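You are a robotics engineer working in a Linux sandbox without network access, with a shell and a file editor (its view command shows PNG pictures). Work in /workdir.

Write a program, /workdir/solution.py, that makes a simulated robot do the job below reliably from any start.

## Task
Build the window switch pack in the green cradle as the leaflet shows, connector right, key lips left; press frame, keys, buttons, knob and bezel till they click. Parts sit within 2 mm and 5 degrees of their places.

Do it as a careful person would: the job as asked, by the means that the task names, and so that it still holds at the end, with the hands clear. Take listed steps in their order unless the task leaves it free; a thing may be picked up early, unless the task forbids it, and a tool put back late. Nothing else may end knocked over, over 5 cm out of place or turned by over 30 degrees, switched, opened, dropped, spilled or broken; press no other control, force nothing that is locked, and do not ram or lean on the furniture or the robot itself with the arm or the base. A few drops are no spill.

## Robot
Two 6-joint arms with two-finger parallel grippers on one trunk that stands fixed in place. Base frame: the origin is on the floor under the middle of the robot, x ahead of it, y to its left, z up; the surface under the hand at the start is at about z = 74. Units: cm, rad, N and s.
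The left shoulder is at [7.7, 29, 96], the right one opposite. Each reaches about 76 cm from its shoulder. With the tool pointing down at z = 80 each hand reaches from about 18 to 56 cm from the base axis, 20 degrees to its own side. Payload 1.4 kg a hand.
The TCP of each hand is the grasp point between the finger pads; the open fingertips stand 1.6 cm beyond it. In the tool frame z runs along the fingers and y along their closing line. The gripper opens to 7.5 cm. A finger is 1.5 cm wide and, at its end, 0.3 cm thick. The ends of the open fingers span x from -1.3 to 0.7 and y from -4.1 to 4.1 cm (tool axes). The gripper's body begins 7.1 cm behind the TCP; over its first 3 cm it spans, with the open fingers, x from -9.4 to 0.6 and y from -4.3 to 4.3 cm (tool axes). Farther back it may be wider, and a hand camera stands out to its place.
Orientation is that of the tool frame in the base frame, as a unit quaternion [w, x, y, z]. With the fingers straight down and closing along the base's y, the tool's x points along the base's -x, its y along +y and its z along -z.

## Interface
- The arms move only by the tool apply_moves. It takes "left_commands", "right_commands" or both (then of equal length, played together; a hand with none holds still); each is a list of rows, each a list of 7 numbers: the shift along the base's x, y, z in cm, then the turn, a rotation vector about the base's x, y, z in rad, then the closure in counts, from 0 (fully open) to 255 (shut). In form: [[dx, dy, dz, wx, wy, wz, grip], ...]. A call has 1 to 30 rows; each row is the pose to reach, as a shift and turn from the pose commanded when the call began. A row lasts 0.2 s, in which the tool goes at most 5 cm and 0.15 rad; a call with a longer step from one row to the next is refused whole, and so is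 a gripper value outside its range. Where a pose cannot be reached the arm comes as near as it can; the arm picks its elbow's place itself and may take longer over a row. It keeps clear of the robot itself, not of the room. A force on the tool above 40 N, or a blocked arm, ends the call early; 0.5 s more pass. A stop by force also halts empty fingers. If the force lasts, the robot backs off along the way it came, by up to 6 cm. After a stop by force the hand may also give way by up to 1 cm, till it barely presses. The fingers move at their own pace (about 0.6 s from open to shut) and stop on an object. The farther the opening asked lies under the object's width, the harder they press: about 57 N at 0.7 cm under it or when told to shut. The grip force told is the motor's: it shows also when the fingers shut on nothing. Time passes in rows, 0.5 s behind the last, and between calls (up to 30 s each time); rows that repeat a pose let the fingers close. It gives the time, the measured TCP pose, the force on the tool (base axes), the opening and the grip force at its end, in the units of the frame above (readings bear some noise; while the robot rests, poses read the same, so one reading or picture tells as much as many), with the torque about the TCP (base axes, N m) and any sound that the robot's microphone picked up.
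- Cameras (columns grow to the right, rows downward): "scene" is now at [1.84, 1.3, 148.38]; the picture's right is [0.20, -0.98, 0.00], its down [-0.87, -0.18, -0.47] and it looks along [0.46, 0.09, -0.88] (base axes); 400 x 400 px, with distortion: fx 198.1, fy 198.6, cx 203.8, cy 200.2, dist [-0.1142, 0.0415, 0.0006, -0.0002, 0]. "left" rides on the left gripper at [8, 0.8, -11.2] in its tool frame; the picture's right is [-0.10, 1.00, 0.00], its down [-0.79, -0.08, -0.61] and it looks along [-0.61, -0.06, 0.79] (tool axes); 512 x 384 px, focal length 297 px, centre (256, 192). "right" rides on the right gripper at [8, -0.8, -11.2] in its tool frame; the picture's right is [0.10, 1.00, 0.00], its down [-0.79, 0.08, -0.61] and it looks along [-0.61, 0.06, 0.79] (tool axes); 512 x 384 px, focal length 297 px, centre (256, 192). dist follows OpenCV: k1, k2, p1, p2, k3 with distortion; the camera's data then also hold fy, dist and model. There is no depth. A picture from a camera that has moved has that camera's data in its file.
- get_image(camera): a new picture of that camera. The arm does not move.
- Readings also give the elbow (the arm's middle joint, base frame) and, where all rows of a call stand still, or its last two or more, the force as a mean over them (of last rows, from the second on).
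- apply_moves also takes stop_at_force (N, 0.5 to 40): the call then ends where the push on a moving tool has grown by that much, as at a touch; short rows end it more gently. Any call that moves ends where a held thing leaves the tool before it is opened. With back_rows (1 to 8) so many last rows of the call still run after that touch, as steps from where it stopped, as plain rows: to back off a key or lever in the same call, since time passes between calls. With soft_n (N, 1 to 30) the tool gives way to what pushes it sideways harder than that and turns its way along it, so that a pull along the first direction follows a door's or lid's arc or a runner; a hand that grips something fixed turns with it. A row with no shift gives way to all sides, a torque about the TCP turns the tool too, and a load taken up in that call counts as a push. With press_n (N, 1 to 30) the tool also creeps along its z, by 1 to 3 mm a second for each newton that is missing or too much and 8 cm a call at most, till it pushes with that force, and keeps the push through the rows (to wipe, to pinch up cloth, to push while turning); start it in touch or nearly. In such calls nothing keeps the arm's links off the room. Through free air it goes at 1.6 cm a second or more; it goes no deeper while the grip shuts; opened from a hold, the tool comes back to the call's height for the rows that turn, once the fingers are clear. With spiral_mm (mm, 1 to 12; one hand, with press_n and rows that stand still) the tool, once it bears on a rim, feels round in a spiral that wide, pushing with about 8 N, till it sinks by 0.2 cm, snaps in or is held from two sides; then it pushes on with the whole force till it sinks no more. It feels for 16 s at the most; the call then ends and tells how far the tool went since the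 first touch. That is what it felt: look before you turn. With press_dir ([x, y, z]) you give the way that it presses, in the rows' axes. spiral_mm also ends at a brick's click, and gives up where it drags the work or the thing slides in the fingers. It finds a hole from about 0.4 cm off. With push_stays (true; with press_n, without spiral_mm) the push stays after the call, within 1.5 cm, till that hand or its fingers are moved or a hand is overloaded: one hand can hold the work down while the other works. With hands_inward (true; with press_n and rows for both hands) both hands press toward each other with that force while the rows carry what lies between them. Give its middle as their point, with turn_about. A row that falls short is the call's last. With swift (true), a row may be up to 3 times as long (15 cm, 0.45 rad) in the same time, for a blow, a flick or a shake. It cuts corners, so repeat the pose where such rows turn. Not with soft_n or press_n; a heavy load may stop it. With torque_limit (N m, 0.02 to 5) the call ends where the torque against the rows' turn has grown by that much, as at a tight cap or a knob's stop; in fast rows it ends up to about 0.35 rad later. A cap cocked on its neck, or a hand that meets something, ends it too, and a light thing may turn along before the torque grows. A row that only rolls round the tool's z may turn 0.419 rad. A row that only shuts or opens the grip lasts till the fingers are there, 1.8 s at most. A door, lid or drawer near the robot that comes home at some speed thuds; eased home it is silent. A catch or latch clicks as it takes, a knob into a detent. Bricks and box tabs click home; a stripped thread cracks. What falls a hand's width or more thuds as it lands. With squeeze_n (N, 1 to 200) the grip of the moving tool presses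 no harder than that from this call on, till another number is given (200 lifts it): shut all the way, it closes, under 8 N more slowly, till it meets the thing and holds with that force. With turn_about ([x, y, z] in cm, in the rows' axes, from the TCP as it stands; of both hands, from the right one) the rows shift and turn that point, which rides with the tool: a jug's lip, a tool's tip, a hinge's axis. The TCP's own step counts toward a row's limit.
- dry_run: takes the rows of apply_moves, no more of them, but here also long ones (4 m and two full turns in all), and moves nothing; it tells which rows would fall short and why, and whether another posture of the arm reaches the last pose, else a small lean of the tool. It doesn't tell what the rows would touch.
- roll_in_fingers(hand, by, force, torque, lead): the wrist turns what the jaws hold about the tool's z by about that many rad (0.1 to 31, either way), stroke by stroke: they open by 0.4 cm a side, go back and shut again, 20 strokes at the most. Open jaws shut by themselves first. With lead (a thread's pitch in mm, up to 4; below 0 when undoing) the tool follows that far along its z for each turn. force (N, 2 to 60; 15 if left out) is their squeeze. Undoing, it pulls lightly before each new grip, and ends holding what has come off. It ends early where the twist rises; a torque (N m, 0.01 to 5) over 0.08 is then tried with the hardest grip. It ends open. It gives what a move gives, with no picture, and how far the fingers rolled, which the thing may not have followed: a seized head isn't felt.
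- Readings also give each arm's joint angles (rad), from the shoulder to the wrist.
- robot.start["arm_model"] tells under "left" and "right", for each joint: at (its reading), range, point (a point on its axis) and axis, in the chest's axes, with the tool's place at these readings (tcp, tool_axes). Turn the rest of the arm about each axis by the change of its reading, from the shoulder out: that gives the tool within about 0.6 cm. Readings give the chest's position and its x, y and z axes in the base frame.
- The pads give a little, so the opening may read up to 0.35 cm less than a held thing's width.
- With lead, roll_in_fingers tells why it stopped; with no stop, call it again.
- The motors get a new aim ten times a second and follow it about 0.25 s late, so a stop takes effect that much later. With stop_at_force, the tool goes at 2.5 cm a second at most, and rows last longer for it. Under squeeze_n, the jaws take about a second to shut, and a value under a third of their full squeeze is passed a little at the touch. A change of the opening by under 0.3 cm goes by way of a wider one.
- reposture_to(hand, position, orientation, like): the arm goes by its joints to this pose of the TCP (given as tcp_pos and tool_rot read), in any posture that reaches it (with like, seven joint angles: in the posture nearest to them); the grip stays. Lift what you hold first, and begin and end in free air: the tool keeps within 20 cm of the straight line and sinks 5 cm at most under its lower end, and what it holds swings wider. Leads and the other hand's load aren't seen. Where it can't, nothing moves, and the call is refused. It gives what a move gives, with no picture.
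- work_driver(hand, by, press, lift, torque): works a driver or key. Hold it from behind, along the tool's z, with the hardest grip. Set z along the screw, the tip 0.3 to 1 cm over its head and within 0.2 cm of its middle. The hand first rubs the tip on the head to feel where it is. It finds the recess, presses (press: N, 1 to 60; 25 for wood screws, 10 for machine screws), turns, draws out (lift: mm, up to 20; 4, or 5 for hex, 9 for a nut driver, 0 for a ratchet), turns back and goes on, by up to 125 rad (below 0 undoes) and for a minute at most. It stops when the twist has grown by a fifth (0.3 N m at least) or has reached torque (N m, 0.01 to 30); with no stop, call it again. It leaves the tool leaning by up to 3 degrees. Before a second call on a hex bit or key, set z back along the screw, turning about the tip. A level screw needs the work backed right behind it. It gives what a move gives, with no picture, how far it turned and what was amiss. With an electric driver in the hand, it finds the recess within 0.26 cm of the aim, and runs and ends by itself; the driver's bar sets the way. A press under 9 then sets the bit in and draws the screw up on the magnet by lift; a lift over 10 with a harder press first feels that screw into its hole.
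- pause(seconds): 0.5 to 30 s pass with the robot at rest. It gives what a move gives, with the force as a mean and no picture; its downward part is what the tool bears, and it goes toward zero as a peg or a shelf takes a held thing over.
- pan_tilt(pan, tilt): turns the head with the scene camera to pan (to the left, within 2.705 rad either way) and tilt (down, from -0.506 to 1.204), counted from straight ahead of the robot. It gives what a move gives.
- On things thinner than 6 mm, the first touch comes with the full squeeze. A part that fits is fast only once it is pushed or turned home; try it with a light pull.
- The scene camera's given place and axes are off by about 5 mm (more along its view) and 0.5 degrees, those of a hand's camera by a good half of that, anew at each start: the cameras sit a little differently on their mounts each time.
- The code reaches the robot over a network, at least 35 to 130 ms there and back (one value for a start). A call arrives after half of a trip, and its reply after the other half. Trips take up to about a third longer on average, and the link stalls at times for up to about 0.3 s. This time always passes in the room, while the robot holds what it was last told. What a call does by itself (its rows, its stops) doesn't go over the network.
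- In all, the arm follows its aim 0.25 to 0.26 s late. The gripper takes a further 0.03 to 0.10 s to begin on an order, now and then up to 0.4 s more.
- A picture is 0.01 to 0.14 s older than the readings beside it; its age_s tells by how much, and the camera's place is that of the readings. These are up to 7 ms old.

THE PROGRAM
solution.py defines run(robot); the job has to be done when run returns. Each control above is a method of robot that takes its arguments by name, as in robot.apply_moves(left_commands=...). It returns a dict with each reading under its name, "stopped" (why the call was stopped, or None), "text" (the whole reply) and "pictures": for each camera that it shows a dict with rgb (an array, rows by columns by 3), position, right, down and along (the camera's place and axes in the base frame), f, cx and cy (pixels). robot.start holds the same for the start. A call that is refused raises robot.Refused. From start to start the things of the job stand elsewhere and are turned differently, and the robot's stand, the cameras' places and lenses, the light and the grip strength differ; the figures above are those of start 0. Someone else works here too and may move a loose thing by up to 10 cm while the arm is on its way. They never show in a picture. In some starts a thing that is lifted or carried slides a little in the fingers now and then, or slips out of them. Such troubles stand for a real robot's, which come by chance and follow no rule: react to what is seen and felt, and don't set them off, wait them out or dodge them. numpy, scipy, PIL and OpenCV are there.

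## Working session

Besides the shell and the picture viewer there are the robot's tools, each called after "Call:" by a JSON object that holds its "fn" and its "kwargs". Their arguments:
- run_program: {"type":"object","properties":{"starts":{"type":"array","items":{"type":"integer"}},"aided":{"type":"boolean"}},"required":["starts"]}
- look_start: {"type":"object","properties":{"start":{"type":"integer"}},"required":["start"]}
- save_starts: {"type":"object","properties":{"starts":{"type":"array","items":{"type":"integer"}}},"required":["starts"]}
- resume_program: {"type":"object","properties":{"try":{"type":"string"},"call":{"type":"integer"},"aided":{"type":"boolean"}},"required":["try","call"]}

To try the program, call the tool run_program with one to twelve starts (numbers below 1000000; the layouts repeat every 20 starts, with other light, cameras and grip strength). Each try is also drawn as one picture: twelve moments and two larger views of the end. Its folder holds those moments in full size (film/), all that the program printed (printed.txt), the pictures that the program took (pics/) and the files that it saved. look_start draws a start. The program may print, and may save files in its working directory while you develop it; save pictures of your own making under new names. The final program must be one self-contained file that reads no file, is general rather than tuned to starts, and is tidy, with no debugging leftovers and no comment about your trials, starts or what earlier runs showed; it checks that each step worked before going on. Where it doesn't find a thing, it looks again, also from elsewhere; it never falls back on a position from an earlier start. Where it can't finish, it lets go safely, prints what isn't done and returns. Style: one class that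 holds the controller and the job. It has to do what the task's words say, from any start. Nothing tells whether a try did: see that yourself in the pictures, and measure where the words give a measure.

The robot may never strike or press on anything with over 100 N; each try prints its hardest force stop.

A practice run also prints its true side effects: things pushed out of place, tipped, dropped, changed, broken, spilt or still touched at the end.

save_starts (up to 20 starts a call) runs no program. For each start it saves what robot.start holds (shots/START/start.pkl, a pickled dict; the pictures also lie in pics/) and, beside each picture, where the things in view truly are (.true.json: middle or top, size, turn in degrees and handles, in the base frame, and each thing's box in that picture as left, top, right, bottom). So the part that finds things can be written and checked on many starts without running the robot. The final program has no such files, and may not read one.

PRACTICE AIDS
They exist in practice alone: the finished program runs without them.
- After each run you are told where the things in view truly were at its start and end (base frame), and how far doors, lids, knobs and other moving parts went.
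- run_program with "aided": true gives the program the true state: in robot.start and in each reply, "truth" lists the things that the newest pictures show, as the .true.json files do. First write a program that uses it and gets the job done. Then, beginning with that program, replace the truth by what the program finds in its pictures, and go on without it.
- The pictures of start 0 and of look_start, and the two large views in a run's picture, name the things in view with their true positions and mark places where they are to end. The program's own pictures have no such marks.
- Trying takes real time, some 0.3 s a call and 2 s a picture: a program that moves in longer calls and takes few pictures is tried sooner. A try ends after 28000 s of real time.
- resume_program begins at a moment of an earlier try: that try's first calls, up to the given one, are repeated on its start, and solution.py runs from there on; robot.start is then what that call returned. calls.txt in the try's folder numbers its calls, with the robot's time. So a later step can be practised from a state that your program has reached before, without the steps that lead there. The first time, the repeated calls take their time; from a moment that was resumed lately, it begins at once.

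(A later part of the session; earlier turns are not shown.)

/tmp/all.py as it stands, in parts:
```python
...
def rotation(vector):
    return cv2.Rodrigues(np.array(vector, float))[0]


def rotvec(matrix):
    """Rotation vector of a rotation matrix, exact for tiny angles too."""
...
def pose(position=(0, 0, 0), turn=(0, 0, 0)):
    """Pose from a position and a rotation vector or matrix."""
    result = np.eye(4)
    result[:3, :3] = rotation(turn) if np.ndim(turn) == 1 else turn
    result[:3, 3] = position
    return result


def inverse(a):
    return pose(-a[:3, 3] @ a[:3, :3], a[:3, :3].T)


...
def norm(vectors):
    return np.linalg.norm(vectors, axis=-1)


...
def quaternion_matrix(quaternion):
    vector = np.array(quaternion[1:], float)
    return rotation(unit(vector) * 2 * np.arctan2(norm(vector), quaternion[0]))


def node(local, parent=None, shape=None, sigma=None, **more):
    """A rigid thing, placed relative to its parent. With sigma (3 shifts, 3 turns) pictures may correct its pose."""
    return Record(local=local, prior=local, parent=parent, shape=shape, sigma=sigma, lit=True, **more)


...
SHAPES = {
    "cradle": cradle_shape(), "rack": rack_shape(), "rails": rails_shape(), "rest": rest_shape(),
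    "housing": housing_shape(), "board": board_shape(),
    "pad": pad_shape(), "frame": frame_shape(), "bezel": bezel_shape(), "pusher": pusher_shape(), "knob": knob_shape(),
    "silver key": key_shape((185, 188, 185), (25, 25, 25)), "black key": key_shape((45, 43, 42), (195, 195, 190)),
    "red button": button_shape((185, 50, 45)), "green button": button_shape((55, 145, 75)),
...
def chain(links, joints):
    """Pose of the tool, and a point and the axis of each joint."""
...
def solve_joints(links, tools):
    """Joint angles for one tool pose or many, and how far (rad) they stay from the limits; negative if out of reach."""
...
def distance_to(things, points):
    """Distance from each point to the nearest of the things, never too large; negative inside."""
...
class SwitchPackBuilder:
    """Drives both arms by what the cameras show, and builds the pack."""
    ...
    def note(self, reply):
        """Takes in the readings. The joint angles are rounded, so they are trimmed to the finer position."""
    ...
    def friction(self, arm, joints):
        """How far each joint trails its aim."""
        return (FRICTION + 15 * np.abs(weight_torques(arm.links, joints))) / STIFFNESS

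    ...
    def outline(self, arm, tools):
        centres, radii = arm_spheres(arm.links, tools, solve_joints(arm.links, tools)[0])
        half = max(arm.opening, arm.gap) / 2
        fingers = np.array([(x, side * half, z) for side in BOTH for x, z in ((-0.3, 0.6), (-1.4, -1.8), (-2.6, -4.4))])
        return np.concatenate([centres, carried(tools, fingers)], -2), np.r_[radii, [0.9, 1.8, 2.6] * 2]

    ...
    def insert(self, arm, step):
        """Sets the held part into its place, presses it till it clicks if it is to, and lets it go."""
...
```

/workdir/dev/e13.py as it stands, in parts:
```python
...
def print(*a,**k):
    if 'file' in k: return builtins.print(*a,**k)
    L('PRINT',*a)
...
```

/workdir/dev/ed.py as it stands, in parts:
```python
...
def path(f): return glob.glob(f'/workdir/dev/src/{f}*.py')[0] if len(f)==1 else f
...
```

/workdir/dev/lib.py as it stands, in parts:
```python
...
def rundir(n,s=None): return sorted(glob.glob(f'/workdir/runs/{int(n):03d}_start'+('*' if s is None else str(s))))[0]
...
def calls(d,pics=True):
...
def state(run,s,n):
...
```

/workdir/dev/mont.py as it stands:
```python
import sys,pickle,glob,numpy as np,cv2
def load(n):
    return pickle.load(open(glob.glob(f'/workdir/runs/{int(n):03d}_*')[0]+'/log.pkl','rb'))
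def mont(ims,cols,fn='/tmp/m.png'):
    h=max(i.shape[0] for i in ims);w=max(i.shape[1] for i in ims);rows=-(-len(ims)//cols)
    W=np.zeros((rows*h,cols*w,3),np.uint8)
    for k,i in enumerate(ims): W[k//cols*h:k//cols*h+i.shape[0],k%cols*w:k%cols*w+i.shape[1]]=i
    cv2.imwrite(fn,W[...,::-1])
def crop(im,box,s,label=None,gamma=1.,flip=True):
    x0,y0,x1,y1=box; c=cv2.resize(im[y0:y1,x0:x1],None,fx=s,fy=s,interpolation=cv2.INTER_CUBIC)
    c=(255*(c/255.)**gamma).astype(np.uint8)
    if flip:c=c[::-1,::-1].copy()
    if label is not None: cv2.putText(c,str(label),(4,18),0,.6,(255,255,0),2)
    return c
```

View /tmp/m.png

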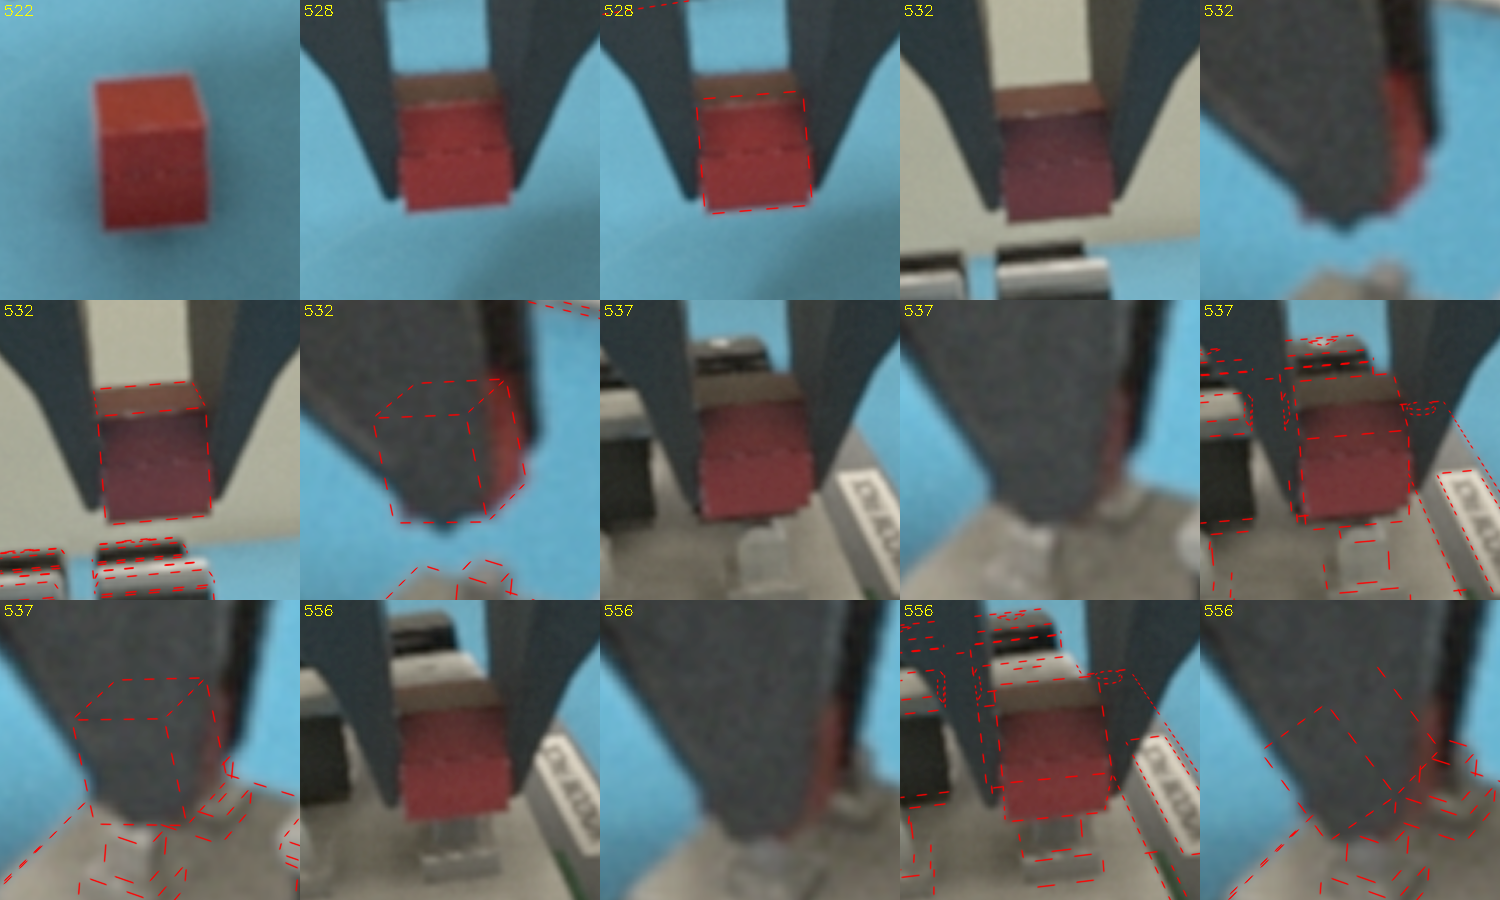

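```bash
cd /workdir/dev; cat > t.py <<'EOF'
from lib import *
C=calls(rundir(16,4),False)
for c in C[1:]:
    if c[0]=='mark':
        m=c[1]
        if 519<m['n']<533 and m['tag']=='look':
            t=[t for t in m['things'] if t['kind']=='red button'][0];h=m['arms'][0]['hand']
            print('mark',m['n'],t['pose'][:3,3],'hand',h[:3,3],'in hand',(inverse(h)@t['pose'])[:3,3],np.degrees(rotvec((inverse(h)@t['pose'])[:3,:3])),t['sigma'],[(x['kind'],round(x['share'],2),x['count']) for x in m['things'] if x['count']])
    elif 519<c[2]['n']<533 and c[0]!='get_image':
        r=c[2];print(r['n'],len(c[1].get('left_commands',[])),r['time'],r['left_tcp_pos'],r['left_ft_force'],r['left_finger_gap'],r['left_joint angles'])
    elif 519<c[2]['n']<533:
        print([x for x in c[2]['truth'] if 'red' in x['name']])
EOF
python3 t.py
```

```text
520 0 771.3 [53.96, 8.96, 82.12] [0.8, -0.6, -2.6] 2.26 [0.391, 0.845, 0.0, 1.285, 0.567, 1.407, -0.367]
521 17 775.3 [50.08, -7.35, 79.06] [0.8, 0.7, 1.5] 3.16 [0.791, 1.161, 0.0, 0.836, 0.754, 2.08, 0.918]
[{'name': 'red push button', 'centre': [50.6, -6.8, 74.7], 'size': [1.4, 1.4, 1.5], 'yaw': -166.0, 'tilt': 0, 'foot_top_z': [74.0, 75.5]}]
mark 522 [51.41 -6.53 73.97] hand [50.91 -6.63 78.79] in hand [2.36 0.12 4.24] [  -0.27 -145.6     0.58] [0.1  0.1  0.01 0.   0.   0.06] [('cradle', np.float64(0.94), np.float64(124.0)), ('bezel', np.float64(1.0), np.float64(86.0)), ('green button', np.float64(0.51), np.float64(25.0)), ('red button', np.float64(1.0), np.float64(24.0)), ('housing', np.float64(0.92), np.float64(34.0)), ('frame', np.float64(0.92), np.float64(44.0))]
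523 6 779.2 [49.88, -7.0, 76.9] [-5.1, 6.2, 0.4] 3.16 [0.792, 1.189, 0.0, 0.864, 0.714, 2.094, 0.925]
524 4 780.5 [50.26, -7.35, 76.66] [-6.0, 7.4, 1.7] 3.16 [0.792, 1.203, 0.0, 0.852, 0.696, 2.096, 0.923]
525 5 782.1 [50.1, -7.19, 76.01] [-5.2, 5.2, 2.5] 3.16 [0.792, 1.215, 0.0, 0.85, 0.696, 2.096, 0.923]
526 5 783.7 [50.44, -7.39, 76.58] [-4.6, 5.9, 1.2] 1.33 [0.792, 1.215, 0.0, 0.831, 0.703, 2.101, 0.923]
527 5 785.2 [50.47, -7.45, 78.31] [0.0, 1.2, -2.7] 1.33 [0.792, 1.196, 0.0, 0.798, 0.756, 2.101, 0.922]
[{'name': 'red push button', 'centre': [50.9, -6.9, 77.1], 'size': [1.4, 1.4, 1.5], 'yaw': -166.0, 'tilt': 1, 'foot_top_z': [76.3, 77.8]}]
mark 528 [51.32 -6.7  76.28] hand [51.27 -6.68 77.83] in hand [ 0.88 -0.    1.29] [   0.   -125.08    0.  ] [0.15 0.03 0.06 0.01 0.05 0.01] [('cradle', np.float64(0.94), np.float64(120.0)), ('bezel', np.float64(0.99), np.float64(45.0)), ('green button', np.float64(0.44), np.float64(29.0)), ('red button', np.float64(0.57), np.float64(7.0)), ('housing', np.float64(0.9), np.float64(22.0)), ('frame', np.float64(1.0), np.float64(9.0))]
529 20 790.1 [48.21, 15.03, 81.03] [0.1, -0.2, 2.3] 1.33 [0.209, 0.492, 0.0, 2.288, -0.546, 1.121, -0.351]
530 0 793.8 [48.19, 15.06, 81.0] [0.7, -0.1, 2.0] 1.33 [0.208, 0.494, 0.0, 2.288, -0.548, 1.121, -0.351]
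[{'name': 'red push button', 'centre': [48.6, 14.7, 80.3], 'size': [1.4, 1.4, 1.5], 'yaw': 136.0, 'tilt': 20, 'foot_top_z': [79.3, 81.2]}]
[{'name': 'red push button', 'centre': [48.6, 14.7, 80.3], 'size': [1.4, 1.4, 1.5], 'yaw': 136.0, 'tilt': 20, 'foot_top_z': [79.3, 81.2]}]
mark 532 [49.19 14.8  79.54] hand [48.61 15.35 80.82] in hand [ 0.6  -0.    1.38] [  -0.18 -141.4    -0.24] [0.06 0.03 0.03 0.01 0.03 0.01] [('cradle', np.float64(0.87), np.float64(490.0)), ('bezel', np.float64(0.89), np.float64(301.0)), ('red button', np.float64(0.95), np.float64(11.0)), ('housing', np.float64(0.86), np.float64(62.0)), ('rails', np.float64(0.99), np.float64(260.0)), ('frame', np.float64(0.82), np.float64(285.0)), ('silver key', np.float64(0.79), np.float64(35.0)), ('silver key', np.float64(0.66), np.float64(106.0)), ('black key', np.float64(0.93), np.float64(62.0)), ('black key', np.float64(0.87), np.float64(72.0))]
```

```bash
cd /workdir/dev; cat > aims.py <<'EOF'
"aims.py run start arm first last: aims minus joints (mrad)"
from lib import *
def track(run,s):
    C=calls(rundir(run,s),False)
    class R: start=C[0][2]
    b=SwitchPackBuilder(R);cmd={a.name:chain(a.links,a.joints)[0] for a in b.arms}
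    for c in C[1:]:
        if c[0] in('mark','get_image','dry_run'): continue
        before=[a.joints for a in b.arms];b.note(c[2])
        for a,q0 in zip(b.arms,before):
            if c[0]=='reposture_to' and c[1]['hand']==a.name: cmd[a.name]=pose(c[1]['position'],quaternion_matrix(c[1]['orientation']))
            rows=c[1].get(a.name+'_commands')
            if rows:
                T=cmd[a.name];P=np.array([pose(T[:3,3]+r[:3],rotation(r[3:6])@T[:3,:3]) for r in rows]);cmd[a.name]=P[-1]
                yield c[2]['n'],b,a,q0,solve_joints(a.links,P)[0],c[2]
if __name__=='__main__':
    for n,b,a,q0,A,r in track(sys.argv[1],sys.argv[2]):
        if a.name[0]==sys.argv[3] and int(sys.argv[4])<=n<=int(sys.argv[5]):
            print(n,len(A),'q',a.joints,'moved',((a.joints-q0)*1e3).round(),'aim-q',((A[-1]-a.joints)*1e3).round(),'fr',(b.friction(a,a.joints)*1e3).round(),r[a.name+'_ft_force'])
EOF
python3 aims.py 16 4 l 505 545; python3 aims.py 16 1 r 316 360
```

```text
506 3 q [ 0.39  0.89  1.29  0.52  1.42 -0.37] moved [ 1. -1. -1. -5. 10.  6.] aim-q [-2.  0.  2. -1.  1.  5.] fr [ 6. 32. 19. 18. 10. 11.] [-0.4, -0.8, -0.7]
507 3 q [ 0.38  0.89  1.29  0.52  1.41 -0.36] moved [-1. -0.  1.  7. -8.  3.] aim-q [-2.  0. -1.  2. -5.  5.] fr [ 6. 32. 19. 18. 10. 11.] [1.4, -0.6, -1.0]
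508 3 q [ 0.38  0.89  1.29  0.52  1.41 -0.37] moved [-0.  1. -1. -3. -2. -0.] aim-q [-3. -1.  1. -5. -6.  5.] fr [ 6. 32. 19. 18. 10. 11.] [-2.5, 0.6, -0.6]
511 3 q [ 0.38  0.89  1.29  0.52  1.41 -0.36] moved [ 1. -1.  0. -2.  9.  0.] aim-q [-1. -0.  1. -4.  3.  7.] fr [ 6. 32. 19. 18. 10. 11.] [-1.3, 0.6, 0.7]
512 3 q [ 0.38  0.89  1.29  0.52  1.4  -0.36] moved [-0.  0.  0.  0. -9.  2.] aim-q [-3.  0. -0. -4. -3.  6.] fr [ 6. 32. 19. 18. 10. 11.] [-0.1, -0.1, 0.3]
515 7 q [ 0.38  0.9   1.29  0.52  1.41 -0.36] moved [ 1. 16.  0. -2.  2.  2.] aim-q [-1. 21.  0. -2. -4.  5.] fr [ 6. 32. 19. 18. 10. 11.] [-4.2, 1.2, 1.5]
516 5 q [ 0.39  0.89  1.32  0.48  1.41 -0.36] moved [  4. -12.  32. -38.   1.  -2.] aim-q [  3. -22.  12.  -1.   4.  -8.] fr [ 6. 32. 19. 18. 10. 11.] [4.6, -1.8, -0.2]
517 2 q [ 0.39  0.89  1.32  0.48  1.41 -0.36] moved [-3.  1.  0.  1. -1.  0.] aim-q [ 3. -0. -0. -1.  1. -0.] fr [ 6. 32. 19. 18. 10. 11.] [-0.8, 0.1, 1.1]
518 5 q [ 0.39  0.89  1.32  0.48  1.41 -0.36] moved [ 2. -1. -1.  1.  0.  2.] aim-q [-1. -8.  6. -6.  1. -5.] fr [ 6. 32. 19. 18. 10. 11.] [2.3, -0.6, -0.6]
519 7 q [ 0.39  0.85  1.29  0.57  1.41 -0.37] moved [  3. -45. -39.  86.  -0.  -6.] aim-q [  4. -35. -21.  17.   4.  -5.] fr [ 6. 32. 20. 18. 10. 11.] [0.5, -0.5, -3.4]
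521 17 q [0.79 1.16 0.84 0.75 2.08 0.92] moved [ 399.  315. -449.  187.  673. 1285.] aim-q [  6.  20.  20. -15.  13.   7.] fr [ 6. 35. 20. 17. 12. 11.] [0.8, 0.7, 1.5]
523 6 q [0.79 1.19 0.86 0.71 2.09 0.93] moved [  2.  29.  28. -40.  14.   7.] aim-q [ 9. 17. -3. -1. 14.  8.] fr [ 6. 35. 20. 16. 12. 11.] [-5.1, 6.2, 0.4]
524 4 q [0.79 1.2  0.85 0.7  2.1  0.92] moved [  0.  14. -13. -18.   2.  -2.] aim-q [  9.  24. -17.  -8.  12.  -6.] fr [ 6. 35. 20. 17. 12. 11.] [-6.0, 7.4, 1.7]
525 5 q [0.79 1.22 0.85 0.7  2.1  0.92] moved [ 0. 12. -1.  1.  0. -0.] aim-q [ 3. 21.  1. -5.  6. -2.] fr [ 6. 35. 20. 17. 12. 11.] [-5.2, 5.2, 2.5]
526 5 q [0.79 1.22 0.83 0.7  2.1  0.92] moved [ -0.  -0. -19.   7.   5.  -0.] aim-q [  2.  11.  13. -12.  -1.  -1.] fr [ 6. 35. 20. 17. 12. 11.] [-4.6, 5.9, 1.2]
527 5 q [0.79 1.2  0.8  0.76 2.1  0.92] moved [  0. -19. -33.  53.  -0.  -1.] aim-q [  6. -44.  -2.   0.  11.  -4.] fr [ 6. 35. 20. 17. 12. 11.] [0.0, 1.2, -2.7]
529 20 q [ 0.21  0.49  2.29 -0.55  1.12 -0.35] moved [ -583.  -703.  1489. -1302.  -980. -1273.] aim-q [ -8.  13.  10. -10. -12. -12.] fr [ 6. 24. 17. 25. 11. 11.] [0.1, -0.2, 2.3]
533 9 q [ 0.27  0.55  2.03 -0.06  1.27 -0.42] moved [  65.   55. -261.  486.  150.  -71.] aim-q [  8.  20. -23.  25.  12.  -7.] fr [ 6. 26. 18. 21. 11. 11.] [-3.4, 1.0, 1.7]
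534 3 q [ 0.27  0.55  2.03 -0.07  1.27 -0.42] moved [ 0.  1. -0. -7. -2.  5.] aim-q [ 2. -1.  0. -1. -8.  4.] fr [ 6. 26. 18. 21. 11. 11.] [-0.2, 1.3, 0.0]
535 3 q [ 0.27  0.55  2.03 -0.07  1.27 -0.42] moved [-1. -0.  0.  4.  0. -0.] aim-q [ 4.  0. -1.  5. -5.  7.] fr [ 6. 26. 18. 21. 11. 11.] [-1.0, 0.7, 0.0]
538 3 q [ 0.27  0.55  2.03 -0.06  1.28 -0.42] moved [ 1.  0. -1. 10. 10. -7.] aim-q [ 5. -2.  3.  2.  2. -1.] fr [ 6. 26. 18. 21. 11. 11.] [-0.1, 1.3, 0.1]
539 3 q [ 0.28  0.55  2.03 -0.06  1.28 -0.43] moved [ 4.  0.  0.  0.  0. -4.] aim-q [ 3. -0. -1.  7.  5. -6.] fr [ 6. 26. 18. 21. 11. 11.] [0.1, -0.5, -0.3]
542 3 q [ 0.28  0.55  2.03 -0.06  1.3  -0.43] moved [ 2. -1.  0.  0. 18.  0.] aim-q [ 3. -2.  2.  7. -1. -5.] fr [ 6. 26. 18. 21. 11. 11.] [0.6, 0.6, 0.7]
543 3 q [ 0.28  0.55  2.03 -0.04  1.3  -0.44] moved [ 3. -0. -0. 16. -0. -8.] aim-q [ 4.  0. -0. -3.  5. -3.] fr [ 6. 26. 18. 21. 11. 11.] [0.2, 0.4, -0.3]
544 3 q [ 0.28  0.55  2.03 -0.05  1.3  -0.43] moved [  1.   0.  -0. -12.   3.  10.] aim-q [ 2. -0.  0. -2.  2.  3.] fr [ 6. 26. 18. 21. 11. 11.] [-0.1, 0.7, 0.6]
318 18 q [0.76 0.98 1.2  1.4  1.81 0.32] moved [  411.   204.  -188.   399.   192. -1604.] aim-q [  1. -35.  10. -37.  -6. -19.] fr [ 6. 31. 17. 19. 11. 11.] [2.7, 3.8, -2.1]
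319 17 q [ 0.97  1.18  1.13  1.45  1.91 -0.5 ] moved [ 204.  202.  -71.   46.  102. -820.] aim-q [  7.  24. -10. -16.  10.  -5.] fr [ 6. 31. 16. 22. 11. 11.] [-2.5, -4.6, 2.9]
321 6 q [ 0.97  1.2   1.13  1.44  1.92 -0.5 ] moved [  2.  18.  -3. -13.   8.   7.] aim-q [  5.  40.   1. -27.   3.  10.] fr [ 6. 31. 16. 22. 11. 11.] [-1.1, -1.2, 5.1]
322 3 q [ 0.97  1.2   1.13  1.44  1.92 -0.5 ] moved [-1. -2. -0.  0.  1. -2.] aim-q [  6.   2.   0. -12. -13.  -7.] fr [ 6. 31. 16. 22. 11. 11.] [1.1, 3.3, 1.7]
323 3 q [ 0.97  1.19  1.13  1.44  1.92 -0.5 ] moved [ 1. -2.  3. -0. -1.  0.] aim-q [  5.   2.  -3. -11. -11.  -7.] fr [ 6. 31. 16. 22. 11. 11.] [3.3, 5.0, 1.5]
324 3 q [ 0.97  1.19  1.13  1.43  1.92 -0.5 ] moved [-0. -2.  4. -5.  0. -0.] aim-q [  5.   2.  -4.  -8. -11.  -8.] fr [ 6. 31. 16. 22. 11. 11.] [1.9, 3.5, 1.9]
325 7 q [ 0.97  1.21  1.1   1.44  1.91 -0.5 ] moved [  4.  20. -32.  10.  -7.   0.] aim-q [  1.  56.  -6. -42. -14. -12.] fr [ 6. 31. 16. 22. 11. 11.] [-3.1, -4.2, 8.5]
326 3 q [ 0.97  1.21  1.1   1.44  1.91 -0.5 ] moved [-6. -3. -1.  0.  2. -5.] aim-q [ -4.   3.   1. -21.  -7.  -5.] fr [ 6. 31. 16. 22. 11. 11.] [-0.1, 0.7, 3.3]
327 3 q [ 0.97  1.21  1.1   1.44  1.91 -0.5 ] moved [-0. -0. -0.  0.  0. -0.] aim-q [ -3.   1.   0. -20.  -7.  -8.] fr [ 6. 31. 16. 22. 11. 11.] [-0.1, 1.7, 1.0]
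328 3 q [ 0.97  1.21  1.1   1.44  1.91 -0.5 ] moved [ 0. -0. -0. -0. -0. -0.] aim-q [ -3.   0.   0. -19.  -7.  -8.] fr [ 6. 31. 16. 22. 11. 11.] [-0.3, 0.3, 2.1]
329 13 q [ 0.97  1.22  1.09  1.46  1.92 -0.5 ] moved [ 1. 12. -9. 13.  9.  0.] aim-q [ -4.  68.   9. -17. -13.  -4.] fr [ 6. 31. 16. 22. 11. 11.] [-2.1, -2.4, 10.0]
330 13 q [ 0.97  1.23  1.07  1.47  1.93 -0.5 ] moved [  1.  10. -16.  19.  10.   0.] aim-q [ -3.  69.  16. -23. -14.  -4.] fr [ 6. 31. 16. 22. 11. 11.] [-0.4, -0.8, 8.8]
331 14 q [ 0.97  1.24  1.06  1.5   1.94 -0.5 ] moved [  1.  11. -16.  21.  12.  -0.] aim-q [ -4.  73.  16. -25. -17.  -4.] fr [ 6. 32. 16. 22. 11. 11.] [-1.7, -0.4, 10.7]
332 5 q [ 0.97  1.24  1.06  1.48  1.96 -0.5 ] moved [  0.  -2.  -3. -18.  14.   7.] aim-q [ -2.  12.  -1.  12. -17. -10.] fr [ 6. 32. 16. 22. 12. 11.] [-0.3, -2.3, 1.5]
333 5 q [ 0.97  1.24  1.06  1.48  1.96 -0.5 ] moved [-0. -1. -0.  4. -3.  1.] aim-q [ -1.  10.  -4. -10.   0.  -4.] fr [ 6. 32. 16. 22. 12. 11.] [-1.2, -1.7, 0.6]
334 7 q [ 0.97  1.16  1.07  1.52  1.95 -0.5 ] moved [ -5. -76.  17.  36.  -0.  -1.] aim-q [ -1. -30.   6.   8.  -3. -11.] fr [ 6. 31. 16. 22. 12. 11.] [2.3, 3.2, -2.8]
336 20 q [ 0.65  0.39  2.19  0.35  1.28 -0.89] moved [ -314.  -775.  1120. -1164.  -677.  -395.] aim-q [  2.  21.   6. -15.  -6.  -1.] fr [ 6. 22. 17. 13. 11. 11.] [-0.1, 0.4, 2.6]
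338 7 q [ 0.65  0.43  2.21  0.28  1.28 -0.88] moved [  1.  49.  20. -70.   1.  11.] aim-q [ -0.  18.   5. -15.  10.  15.] fr [ 6. 23. 16. 13. 11. 11.] [-0.9, -0.9, 1.3]
339 5 q [ 0.66  0.47  2.21  0.26  1.28 -0.88] moved [  2.  35.  -0. -24.  -1.   0.] aim-q [  2.  16.   0. -27.  14.  15.] fr [ 6. 23. 16. 13. 11. 11.] [-1.8, -1.2, 2.3]
340 3 q [ 0.65  0.47  2.21  0.25  1.28 -0.88] moved [-1. -1. -1. -9. -0. -0.] aim-q [ 3.  1.  1. -6.  7.  5.] fr [ 6. 23. 16. 13. 11. 11.] [1.2, 0.3, 0.7]
341 4 q [ 0.66  0.47  2.21  0.25  1.28 -0.88] moved [ 2.  3.  1.  0.  1. -0.] aim-q [-0. 21. -1. -3.  3.  4.] fr [ 6. 23. 16. 13. 11. 11.] [-0.5, -0.2, 2.2]
342 5 q [ 0.66  0.47  2.21  0.25  1.28 -0.88] moved [ 1. -0. -0. -0. -0.  0.] aim-q [ 0.  7.  1. -3.  3.  3.] fr [ 6. 23. 16. 13. 11. 11.] [-1.3, -0.9, 0.3]
343 5 q [ 0.65  0.42  2.2   0.32  1.28 -0.88] moved [ -2. -52.  -9.  65.   0.   0.] aim-q [  1. -21. -11.   3.   8.   5.] fr [ 6. 23. 16. 13. 11. 11.] [-0.1, -0.6, -1.9]
345 19 q [-0.2   0.18  2.56  0.46  1.22 -1.79] moved [-850. -239.  355.  144.  -58. -910.] aim-q [  1.  12.  13. -19. -11.  -6.] fr [ 6. 17. 15. 10. 11. 11.] [0.5, 0.8, 1.7]
347 8 q [-0.2   0.24  2.57  0.39  1.22 -1.8 ] moved [ -6.  62.  12. -66.   2. -10.] aim-q [  6.   8.  13. -19.   8.  -0.] fr [ 6. 18. 14. 10. 11. 11.] [-0.9, 1.0, 2.7]
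348 5 q [-0.21  0.25  2.57  0.4   1.22 -1.8 ] moved [-3. 11. -1.  3. -1. -2.] aim-q [ 1. 17.  1. -6.  4. -3.] fr [ 6. 18. 14. 11. 11. 11.] [-0.6, 1.9, 3.4]
349 5 q [-0.21  0.25  2.57  0.43  1.23 -1.8 ] moved [-2. -1. -0. 28.  4. -2.] aim-q [  1.   6.   5. -31.  -2.  -1.] fr [ 6. 18. 14. 11. 11. 11.] [-1.6, 0.9, 6.0]
350 7 q [-0.21  0.12  2.54  0.59  1.23 -1.81] moved [   1. -131.  -33.  166.    1.   -1.] aim-q [ -1. -15.  -8.   2.   5.  -6.] fr [ 6. 17. 15. 11. 11. 11.] [-0.1, 0.9, -2.4]
352 20 q [ 0.56  0.61  2.34  0.62  2.12 -0.88] moved [ 771.  488. -197.   30.  894.  925.] aim-q [  5.  18.  -5. -12.  10.  10.] fr [ 6. 21. 12. 18. 13. 11.] [-0.5, -1.9, 1.9]
354 6 q [ 0.56  0.67  2.34  0.56  2.13 -0.9 ] moved [ -0.  62.   4. -66.   4. -18.] aim-q [  1.  17.  -2. -13.  14.  -9.] fr [ 6. 21. 11. 18. 13. 11.] [-0.4, -1.3, 2.2]
355 5 q [ 0.57  0.7   2.33  0.55  2.13 -0.9 ] moved [  2.  30. -11. -10.   2.   2.] aim-q [  2.  30. -13. -29.  12.   0.] fr [ 6. 21. 11. 18. 13. 11.] [-2.3, -1.7, 6.0]
356 3 q [ 0.56  0.7   2.34  0.54  2.13 -0.9 ] moved [-1. -3.  2. -1. -1. -4.] aim-q [  3.   3.  -2. -20. -10.  -7.] fr [ 6. 21. 11. 18. 13. 11.] [1.0, 0.7, 1.9]
357 3 q [ 0.56  0.7   2.34  0.54  2.13 -0.9 ] moved [-1. -1.  2. -4.  0. -1.] aim-q [  3.   1.  -2. -18. -11.  -9.] fr [ 6. 21. 11. 18. 13. 11.] [0.3, 1.7, 2.0]
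358 3 q [ 0.56  0.7   2.34  0.54  2.13 -0.9 ] moved [ 2. -1.  2. -3. -0. -2.] aim-q [  4.   2.  -2. -19. -11.  -7.] fr [ 6. 21. 11. 18. 13. 11.] [1.4, 1.4, 2.5]
359 6 q [ 0.56  0.7   2.33  0.56  2.13 -0.9 ] moved [ -3.   8. -10.  17.   1.  -0.] aim-q [  5.  45.  10. -21.  -6.  -4.] fr [ 6. 21. 11. 18. 13. 11.] [-0.7, 0.3, 13.0]
360 7 q [ 0.56  0.71  2.33  0.56  2.13 -0.9 ] moved [-1.  2. -3.  5.  1.  0.] aim-q [ 4. 56.  3. -9. -6. -4.] fr [ 6. 21. 11. 18. 13. 11.] [-0.3, 1.3, 12.6]
```

```bash
cd /workdir/dev; sed -i "s/,r\[a.name+'_ft_force'\])/,'felt',(-jacobian(a.links,a.joints,np.array(r[a.name+'_tcp_pos'])).T@np.r_[r[a.name+'_ft_force'],100*np.array(r[a.name+'_torque'])]\/STIFFNESS*1e3).round())/" aims.py; python3 aims.py 16 4 l 515 533; grep -n "^52[1-7]" ../runs/016_start4/calls.txt | cut -c1-400; python3 - <<'EOF'
import sys; sys.path.insert(0,'/workdir/dev')
from lib import *
for c in calls(rundir(16,4),False)[1:]:
    if c[0]=='apply_moves' and c[2]['n'] in (523,526): print(np.array(c[1]['left_commands']).round(3).tolist(),c[2]['text'])
EOF
```

```text
515 7 q [ 0.38  0.9   1.29  0.52  1.41 -0.36] moved [ 1. 16.  0. -2.  2.  2.] aim-q [-1. 21.  0. -2. -4.  5.] fr [ 6. 32. 19. 18. 10. 11.] felt [ -3.   0. -12. -93.   8. -10.]
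516 5 q [ 0.39  0.89  1.32  0.48  1.41 -0.36] moved [  4. -12.  32. -38.   1.  -2.] aim-q [  3. -22.  12.  -1.   4.  -8.] fr [ 6. 32. 19. 18. 10. 11.] felt [ 2.  5. 16. 84. -9.  3.]
517 2 q [ 0.39  0.89  1.32  0.48  1.41 -0.36] moved [-3.  1.  0.  1. -1.  0.] aim-q [ 3. -0. -0. -1.  1. -0.] fr [ 6. 32. 19. 18. 10. 11.] felt [ -1.   3.  -1. -29.   1.  -3.]
518 5 q [ 0.39  0.89  1.32  0.48  1.41 -0.36] moved [ 2. -1. -1.  1.  0.  2.] aim-q [-1. -8.  6. -6.  1. -5.] fr [ 6. 32. 19. 18. 10. 11.] felt [ 3.  1.  7. 49. -8.  4.]
519 7 q [ 0.39  0.85  1.29  0.57  1.41 -0.37] moved [  3. -45. -39.  86.  -0.  -6.] aim-q [  4. -35. -21.  17.   4.  -5.] fr [ 6. 32. 20. 18. 10. 11.] felt [ -2. -20. -10.  -5.   2.  -1.]
521 17 q [0.79 1.16 0.84 0.75 2.08 0.92] moved [ 399.  315. -449.  187.  673. 1285.] aim-q [  6.  20.  20. -15.  13.   7.] fr [ 6. 35. 20. 17. 12. 11.] felt [  7.  10.   6.  11. -20.   7.]
523 6 q [0.79 1.19 0.86 0.71 2.09 0.93] moved [  2.  29.  28. -40.  14.   7.] aim-q [ 9. 17. -3. -1. 14.  8.] fr [ 6. 35. 20. 16. 12. 11.] felt [  10.  -16.  -27. -181.  -27.   32.]
524 4 q [0.79 1.2  0.85 0.7  2.1  0.92] moved [  0.  14. -13. -18.   2.  -2.] aim-q [  9.  24. -17.  -8.  12.  -6.] fr [ 6. 35. 20. 17. 12. 11.] felt [  13.  -12.  -28. -212.  -38.   38.]
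525 5 q [0.79 1.22 0.85 0.7  2.1  0.92] moved [ 0. 12. -1.  1.  0. -0.] aim-q [ 3. 21.  1. -5.  6. -2.] fr [ 6. 35. 20. 17. 12. 11.] felt [   4.   -2.  -18. -157.  -22.   28.]
526 5 q [0.79 1.22 0.83 0.7  2.1  0.92] moved [ -0.  -0. -19.   7.   5.  -0.] aim-q [  2.  11.  13. -12.  -1.  -1.] fr [ 6. 35. 20. 17. 12. 11.] felt [  11.   -9.  -22. -158.  -35.   28.]
527 5 q [0.79 1.2  0.8  0.76 2.1  0.92] moved [  0. -19. -33.  53.  -0.  -1.] aim-q [  6. -44.  -2.   0.  11.  -4.] fr [ 6. 35. 20. 17. 12. 11.] felt [  7. -20. -13. -33.   4.   0.]
529 20 q [ 0.21  0.49  2.29 -0.55  1.12 -0.35] moved [ -583.  -703.  1489. -1302.  -980. -1273.] aim-q [ -8.  13.  10. -10. -12. -12.] fr [ 6. 24. 17. 25. 11. 11.] felt [-0. 12.  8. 32.  7. -8.]
533 9 q [ 0.27  0.55  2.03 -0.06  1.27 -0.42] moved [  65.   55. -261.  486.  150.  -71.] aim-q [  8.  20. -23.  25.  12.  -7.] fr [ 6. 26. 18. 21. 11. 11.] felt [ -1.   2. -11. -55.  16.  -8.]
521:521 775.3 s apply_moves
522:522 775.4 s get_image
523:523 779.2 s apply_moves
524:524 780.5 s apply_moves
525:525 782.1 s apply_moves
526:526 783.7 s apply_moves
527:527 785.2 s apply_moves
[[-0.006, -0.074, -0.213, 0.001, 0.001, 0.002, 146.0], [-0.017, -0.057, -0.608, 0.003, -0.002, 0.003, 146.0], [-0.028, -0.04, -1.002, 0.006, -0.005, 0.005, 146.0], [-0.035, -0.03, -1.238, 0.007, -0.006, 0.006, 146.0], [-0.038, -0.025, -1.337, 0.008, -0.007, 0.007, 146.0], [-0.038, -0.025, -1.337, 0.008, -0.007, 0.007, 146.0]] time: 779.2
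left_tcp_pos: [49.88, -7.0, 76.9]
left_tool_rot: [0.31, -0.11, 0.944, 0.029]
left_ft_force: [-5.1, 6.2, 0.4]
left_torque: [-0.01, 0.01, -0.01]
left_finger_gap: 3.16
left_grip_force: 0.1
left_joint angles: [0.792, 1.189, 0.0, 0.864, 0.714, 2.094, 0.925]
left_elbow: [24.6, 11.1, 105.8]
right_tcp_pos: [26.0, -30.16, 100.78]
right_tool_rot: [0.023, 0.011, 1.0, 0.012]
right_ft_force: [0.0, 0.8, -1.9]
right_torque: [0.02, -0.01, -0.02]
right_finger_gap: 0.62
right_grip_force: 0.0
right_joint angles: [-0.03, -0.143, 0.0, 1.84, 1.4, 1.545, -0.005]
right_elbow: [4.2, -29.9, 122.1]
left joints allow a turn about the tool's z of: [0.873, -1.047]
chest position: [0.01, -0.0, 96.0]
chest axes: [[1.0, 0.0, 0.0], [0.0, 1.0, 0.0], [0.0, 0.0, 1.0]]
head pan, tilt: [0.028, 0.922]
[[0.314, -0.278, 0.756, -0.014, -0.01, 0.001, 255.0], [0.314, -0.278, 0.756, -0.014, -0.01, 0.001, 255.0], [0.314, -0.278, 0.756, -0.014, -0.01, 0.001, 255.0], [0.314, -0.278, 0.756, -0.014, -0.01, 0.001, 255.0], [0.314, -0.278, 0.756, -0.014, -0.01, 0.001, 255.0]] time: 783.7
left_tcp_pos: [50.44, -7.39, 76.58]
left_tool_rot: [0.318, -0.112, 0.941, 0.025]
left_ft_force: [-4.6, 5.9, 1.2]
left_mean force: [-4.79, 5.78, 1.01]
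left_torque: [-0.02, -0.02, 0.0]
left_finger_gap: 1.33
left_grip_force: 52.2
left_joint angles: [0.792, 1.215, 0.0, 0.831, 0.703, 2.101, 0.923]
left_elbow: [24.81, 10.99, 105.2]
right_tcp_pos: [26.02, -30.18, 100.82]
right_tool_rot: [0.024, 0.012, 1.0, 0.012]
right_ft_force: [-0.3, 0.9, -1.1]
right_mean force: [0.29, 0.66, -1.37]
right_torque: [0.0, -0.03, -0.04]
right_finger_gap: 0.62
right_grip_force: 0.1
right_joint angles: [-0.03, -0.143, 0.0, 1.84, 1.4, 1.545, -0.005]
right_elbow: [4.2, -29.9, 122.1]
left joints allow a turn about the tool's z of: [0.698, -1.047]
chest position: [0.01, -0.0, 96.0]
chest axes: [[1.0, 0.0, 0.0], [0.0, 1.0, 0.0], [0.0, 0.0, 1.0]]
head pan, tilt: [0.028, 0.922]
```

```bash
cd /workdir/dev; cat > t.py <<'EOF'
from aims import *
for s in (0,1,4,9,11,13):
    for n,b,a,q0,A,r in track(16,s):
        if len(A)==5 and np.ptp(A,axis=0).max()<1e-9:
            mv=(a.joints-q0)*1e3;d=(chain(a.links,a.joints)[0]-chain(a.links,q0)[0])[:3,3]*10
            if norm(d)>2: print(s,n,a.name[0],'q',a.joints,'mv',mv.round(),'aim0',((A[0]-q0)*1e3).round(),d.round(1),r[a.name+'_finger_gap'],r[a.name+'_grip_force'])
EOF
python3 t.py
```

```text
0 270 r q [ 0.37  0.93  1.32  0.45  1.37 -0.49] mv [ 1. -1. -0. -7.  6. -2.] aim0 [ 0.  9.  5. -5. -3.  3.] [ 2.1 -0.   1. ] 0.68 57.0
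1 58 r q [ 0.71  1.13  0.97  0.58  1.09 -0.77] mv [-0. -1. -9. -0.  0. -2.] aim0 [-2. 10. -6. -5. -2.  3.] [2.3 1.7 3.2] 4.28 50.9
1 332 r q [ 0.97  1.24  1.06  1.48  1.96 -0.5 ] mv [  0.  -2.  -3. -18.  14.   7.] aim0 [-2. 10. -4. -5. -3. -3.] [ 3.9  2.6 -1.1] 0.0 39.0
1 349 r q [-0.21  0.25  2.57  0.43  1.23 -1.8 ] mv [-2. -1. -0. 28.  4. -2.] aim0 [-1.  5.  4. -3.  2. -3.] [-6.6  0.1  0.5] 2.55 0.1
1 362 r q [ 0.56  0.71  2.31  0.56  2.15 -0.9 ] mv [ 1.  1. -8. -2. 14.  3.] aim0 [ 1.  7. -3. -5. -3. -3.] [4.2 0.9 0.9] 0.0 39.5
1 363 r q [ 0.57  0.71  2.32  0.6   2.13 -0.91] mv [  8.  -1.   8.  34. -19. -10.] aim0 [ 1.  7. -3. -4. -3. -3.] [-8.6 -1.3  2.1] 2.55 0.1
4 91 l q [ 0.35  0.89  1.41  0.43  1.41 -0.4 ] mv [-2.  1. -2. -3.  4. -2.] aim0 [-2. 10.  6. -5. -3.  2.] [1.8 1.1 0.3] 6.16 0.2
4 318 r q [0.99 0.71 1.88 0.32 2.27 1.16] mv [ 0.  9. -0.  2.  0. -0.] aim0 [ 1.  8.  5. -4.  4. -3.] [-1.3 -1.7 -3.4] 2.57 0.0
4 423 l q [ 0.29  0.62  2.   -0.23  1.24 -0.37] mv [ 4.  0. -0. -0. -4.  3.] aim0 [ 2.  8.  5. -7.  3.  1.] [-0.9 -2.3  0.1] 2.26 0.1
4 486 r q [0.86 1.07 1.22 0.98 2.4  1.69] mv [ 1. -1. -2. -4.  6.  2.] aim0 [ 2. 10.  5. -4.  4.  3.] [1.6 1.2 1.3] 4.33 0.1
4 526 l q [0.79 1.22 0.83 0.7  2.1  0.92] mv [ -0.  -0. -19.   7.   5.  -0.] aim0 [ 2. 11. -6. -5.  4. -1.] [ 3.4 -2.   5.7] 1.33 52.2
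9 151 l q [ 0.53  0.54  2.08  0.59  1.57 -0.24] mv [-1.  8. -0.  2.  0. -0.] aim0 [-0.  7.  5. -3.  3. -2.] [-1.4  1.2 -1.8] 6.78 0.1
9 265 l q [ 0.44  0.86  1.37  0.48  1.43 -0.3 ] mv [ 0.  1.  8. -4.  2.  1.] aim0 [-1.  5.  6. -5.  3.  3.] [-1.8  0.9 -2.7] 2.07 0.0
13 176 l q [ 0.32  0.63  1.94  0.68  1.6  -0.59] mv [-0.  8.  1. -1.  0. -2.] aim0 [-2.  8.  5. -3.  3. -3.] [-1.6  0.7 -2.3] 6.78 0.0
```

```bash
cd /workdir/dev; cat > t.py <<'EOF'
from aims import *
for s,nn,side in ((4,525,0),(1,57,1),(1,325,1),(1,355,1)):
    b=state(16,s,nn);a=b.arms[side];m=b.m;h=m['arms'][side]
    T=h['hand']@inverse(chain(a.links,h['joints'])[0])@chain(a.links,a.joints)[0]
    th=[node(t['pose'],shape=SHAPES[t['kind']],kind=t['kind']) for t in m['things']]+[node(np.eye(4),shape=SHAPES['chest'],kind='chest')]
    c,r=b.outline(a,T);print(s,nn,T[:3,3])
    for ci,ri in zip(c[:14],r):
        d=[float(distance_to([t],ci))-ri for t in th];k=np.argmin(d);print('  ',ci.round(1),ri,th[k].kind,round(d[k],1))
EOF
python3 t.py; ls ../runs/016_start4/film | head -20
```

```text
4 525 [50.85 -6.48 75.72]
   [52.3 -9.5 86.8] 3.2 red button 8.4
   [50.7 -2.9 86.7] 3.2 red button 8.5
   [ 48.4 -10.5  83.9] 3.2 red button 6.2
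   [46.7 -3.9 83.8] 3.2 red button 6.3
   [47.  -7.3 88.9] 4.0 red button 10.0
   [44.7 -7.8 92.1] 4.5 red button 13.3
   [41.  -8.8 83.9] 1.6 knob 10.1
   [37.8 -9.7 80.3] 1.9 knob 8.4
   [ 25.4  11.2 104.5] 5.0 chest 16.1
   [ 28.9   7.8 103.3] 5.0 chest 16.9
   [ 32.4   4.4 102.2] 5.0 chest 18.2
   [ 35.9   0.9 101. ] 5.0 chest 20.0
   [39.5 -2.5 99.9] 5.0 knob 18.8
   [43.  -5.9 98.7] 5.0 knob 18.5
1 57 [46.15 10.46 76.4 ]
   [49.6 11.3 87.4] 3.2 board 8.9
   [42.8 11.3 87.5] 3.2 board 8.8
   [49.5  7.2 84.6] 3.2 board 6.0
   [42.7  7.2 84.6] 3.2 board 6.0
   [46.1  6.7 89.6] 4.0 board 10.1
   [46.1  4.4 92.9] 4.5 board 12.9
   [46.   0.5 84.7] 1.6 housing 6.9
   [46.  -3.  81.2] 1.9 housing 2.7
   [ 25.6 -13.1 107.2] 5.0 chest 18.7
   [ 29.3  -9.9 105.6] 5.0 chest 19.0
   [ 32.9  -6.8 104. ] 5.0 chest 19.9
   [ 36.5  -3.7 102.4] 5.0 chest 21.4
   [ 40.2  -0.6 100.9] 5.0 housing 19.5
   [43.8  2.6 99.3] 5.0 housing 18.2
1 325 [31.06 -7.69 77.05]
   [34.6  3.2 79. ] 3.2 red button 0.7
   [27.8  3.3 79. ] 3.2 knob 1.0
   [34.5 -0.6 82.3] 3.2 red button 3.7
   [27.7 -0.5 82.3] 3.2 knob 3.0
   [31.2  4.1 84. ] 4.0 rest 5.1
   [31.2  6.7 87.1] 4.5 rest 7.5
   [31.1 -2.2 88.8] 1.6 knob 11.6
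   [31.1 -6.4 91.3] 1.9 chest 13.9
   [ 21.2  -8.  105.2] 5.0 chest 15.5
   [ 23.7  -4.4 102.7] 5.0 chest 13.9
   [ 26.2  -0.8 100.3] 5.0 chest 12.8
   [28.7  2.8 97.8] 5.0 chest 12.4
   [31.2  6.4 95.3] 5.0 chest 12.7
   [33.7 10.  92.8] 5.0 rails 12.7
1 355 [ 26.57 -31.44  76.12]
   [ 30.  -20.5  78. ] 3.2 rack 3.0
   [ 23.2 -20.5  78. ] 3.2 chest 3.6
   [ 30.  -24.3  81.3] 3.2 blue button 4.9
   [ 23.2 -24.3  81.3] 3.2 chest 3.5
   [ 26.6 -19.6  83. ] 4.0 chest 6.1
   [ 26.6 -16.9  86. ] 4.5 chest 5.6
   [ 26.6 -25.8  87.8] 1.6 chest 8.8
   [ 26.6 -30.1  90.3] 1.9 chest 9.4
   [ 22.1 -20.  116.2] 5.0 chest 26.4
   [ 23.5 -19.1 111.5] 5.0 chest 22.1
   [ 25.  -18.2 106.7] 5.0 chest 18.0
   [ 26.4 -17.3 102. ] 5.0 chest 14.4
   [ 27.8 -16.4  97.2] 5.0 chest 11.4
   [ 29.3 -15.5  92.5] 5.0 chest 9.6
00_0s.png
01_22s.png
02_78s.png
03_106s.png
04_155s.png
05_196s.png
06_278s.png
07_346s.png
08_483s.png
09_598s.png
10_779s.png
11_843s.png
```

```bash
cd /workdir/dev; cat > tr.py <<'EOF'
"tr.py run start: changes of true places"
from lib import *
for s in sys.argv[2:]:
    C=calls(rundir(sys.argv[1],s),False);known={};print('--',s);held=None
    for c in C:
        if c[0]=='mark':
            if 'things' in c[1]: held=[t['kind'] for t in c[1]['things'] if t['held'] and not t['built']]
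            continue
        for x in c[2].get('truth') or []:
            k=known.setdefault(x['name'],[]);p=np.array(x['centre'])
            if not any(norm(p-q)<.35 for q in k):
                tcp=min(norm(p-c[2].get(a+'_tcp_pos',last[a] if c[0]=='get_image' else 0)) for a in('left','right'))
                if k and tcp>7 and len(k)>={'orange pusher':4,'silver window key':2,'black window key':2}.get(x['name'],1): print(c[2].get('n'),x['name'],p,x['yaw'],x['tilt'],'from',k[-1],round(tcp))
                k.append(p)
        if c[0]!='get_image': last={a:c[2][a+'_tcp_pos'] for a in('left','right')}
EOF
python3 tr.py 16 0 1 4 9 11 13; sed -n '/===== board/,/===== pad/p' ../runs/016_start13/log.txt | cut -c1-170 | head -70
```

```text
-- 0
-- 1
-- 4
-- 9
381 black window key [ 55.7 -12.7  74.9] 30.0 0 from [ 56.8 -18.7  74.9] 8
585 silver window key [47.5  8.9 77.5] -45.0 0 from [47.3  8.9 77.8] 8
-- 11
-- 13
===== board 57 105.9
  view [ 7. 10.] left
 look#60 t=109.8 cpu=0.2 l[ 0.  -0.2  0.4  0.1 -0.1 -0.2] 
   + new bezel@[30.5 -0.3 -0. ]56/0 s0.78x260 e0.00 m0.00
   stock cpu=0.7
  view [-19.   0.] left
 look#62 t=114.7 cpu=0.1 l[-1.1 -1.5  1.   0.2 -0.2  0.2] 
   stock cpu=1.9
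  view [-11.   0.] right
 look#64 t=119.3 cpu=0.2 r[ 0.2 -0.1  0.4  0.2 -0.  -0. ] 
   + new rails@[-20.8  -3.9  -0. ]180/0 s0.70x181 e0.00 m0.00
   + new pusher@[-29.4  -5.   -0. ]80/0 s1.00x43 e0.54 m0.74
   stock cpu=1.3
  view [31.  4.] right
 look#66 t=124.0 cpu=0.2 r[-0.5  0.3 -0.9 -0.1  0.   0.1] bez0.58
   stock cpu=0.4
  view [-17.  14.] left
 look#71 t=135.9 cpu=0.2 l[-0.2 -0.5  0.2  0.2  0.1  0. ] rai0.35
   stock cpu=1.1
  view [15. 14.] right
 look#73 t=140.9 cpu=0.1 r[-0.3  0.8  0.5  0.3 -0.4  0.1] bez0.00
  view [ 1. 14.] left
 look#75 t=145.6 cpu=0.2 l[-0.3 -0.2 -0.1  0.  -0.1 -0.1] 
  view [-27.   2.] left
 look#77 t=149.0 cpu=0.2 l[-0.6 -1.6  0.6 -0.1 -0.1  0.2] rai0.43
   stock cpu=1.8
  view [-21.  22.] left
 look#82 t=160.7 cpu=0.0 l[-0.  0.  0.  0.  0. -0.] 
   stock cpu=0.4
  view [35. 16.] right
 look#84 t=165.2 cpu=0.1 r[-0.9 -0.5 -0.  -0.1 -0.2 -0. ] 
  view [23. 16.] left
 look#86 t=169.6 cpu=0.1 l[ 0.2  0.3 -0.2 -0.1  0.   0.1] 
  view [-7. 14.] left
 look#88 t=174.9 cpu=0.3 l[-0.8 -1.3  0.5  0.1 -0.2  0.1] rai0.43
   stock cpu=4.4
  view [35. -8.] right
 look#93 t=192.1 cpu=0.1 r[-0.3  0.1 -0.1 -0.1  0.1  0.1] 
  view [25. -4.] left
 look#95 t=196.2 cpu=0.1 l[-0.7  0.9 -1.  -0.1  0.  -0.1] 
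  view [33. 26.] left
 look#97 t=199.2 cpu=0.1 l[-0.4 -0.6 -0.9  0.2  0.  -0.2] 
  view [3. 6.] left
 look#99 t=204.7 cpu=0.3 l[-0.5 -1.8  0.5  0.1 -0.1  0. ] rai0.47
   stock cpu=3.0
PRINT Trying again: no board is to be seen.
  view [9. 0.] right
 look#104 t=216.8 cpu=0.3 r[-0.3  0.4  0.5 -0.1  0.  -0. ] bez0.47
  view [-23.  34.] left
 look#106 t=222.9 cpu=0.0 l[ 0.  0. -0.  0. -0.  0.] 
   stock cpu=1.3
  view [-7. -6.] left
 look#108 t=230.5 cpu=0.3 l[-0.5  1.   0.1  0.1 -0.1  0.1] fra0.00 rai0.42
   + new board@[-20.1   1.5   1.4]-4/0 s0.89x81 e0.00 m0.00
   stock cpu=1.5
plan board@[-20.1   1.5   1.4]-4/0 s0.89x81 ('left', 25, 0.8, False)
 look#110 t=235.6 cpu=0.4 l[-0.3 -1.8 -0.2 -0.   0.   0.1] *boa0.97
   settle#111 [ 1.3 -0.2  0.8] 0.4
   settle#112 [ 1.  -0.   0.9] 0.2
gap 114 4.28 4.4 [-0.2  0.   0.4  0.  -0.2  0. ]
 look#116 t=244.7 cpu=0.3 l[-0.4 -1.9 -1.7 -0.1  0.   0. ] *boa0.95 held[ 0.2 -0.  -0.7  0.6 -0.   0.1]
 look#119 t=248.8 cpu=0.5 l[-0.8  0.2 -0.7 -0.  -0.1  0. ] r[-0.5  0.2  0.7 -0.2  0.1 -0. ] *cra0.95 *hou0.85 *boa0.80 held[ 0.2 -0.  -0.1 -0.   0.  -0. ]
   settle#120 [-0.1 -0.  -0. ] 0.6
 look#122 t=251.8 cpu=0.5 l[-0.5  0.3 -0.9 -0.1 -0.   0. ] r[-0.5  0.2  0.9 -0.2  0.1 -0. ] *cra0.95 *hou0.73 *boa0.83 held[ 0. -0. -0.  0. -0.  0.]
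   settle#122 [ 0.2  0.7 -0. ] 1.6
   settle#122 [ 0.2  0.7 -0. ] 1 [ 0.1  0.3 -0.2] 0.6
 look#125 t=253.8 cpu=0.7 l[-0.4 -0.3 -1.2 -0.1  0.1  0.1] r[-0.6  0.2  0.9 -0.2  0.1 -0. ] *cra0.95 *hou0.73 *boa0.85 held[-0. -0.  0.  0.  0. -0.]
   settle#125 [-0.1  0.5 -0.2] 1.0
sunk 126 [-0.7 -0.   9.2 -0.   0.6  0.1]
press 1 128 [ 0.9 -1.7  3.2]
```

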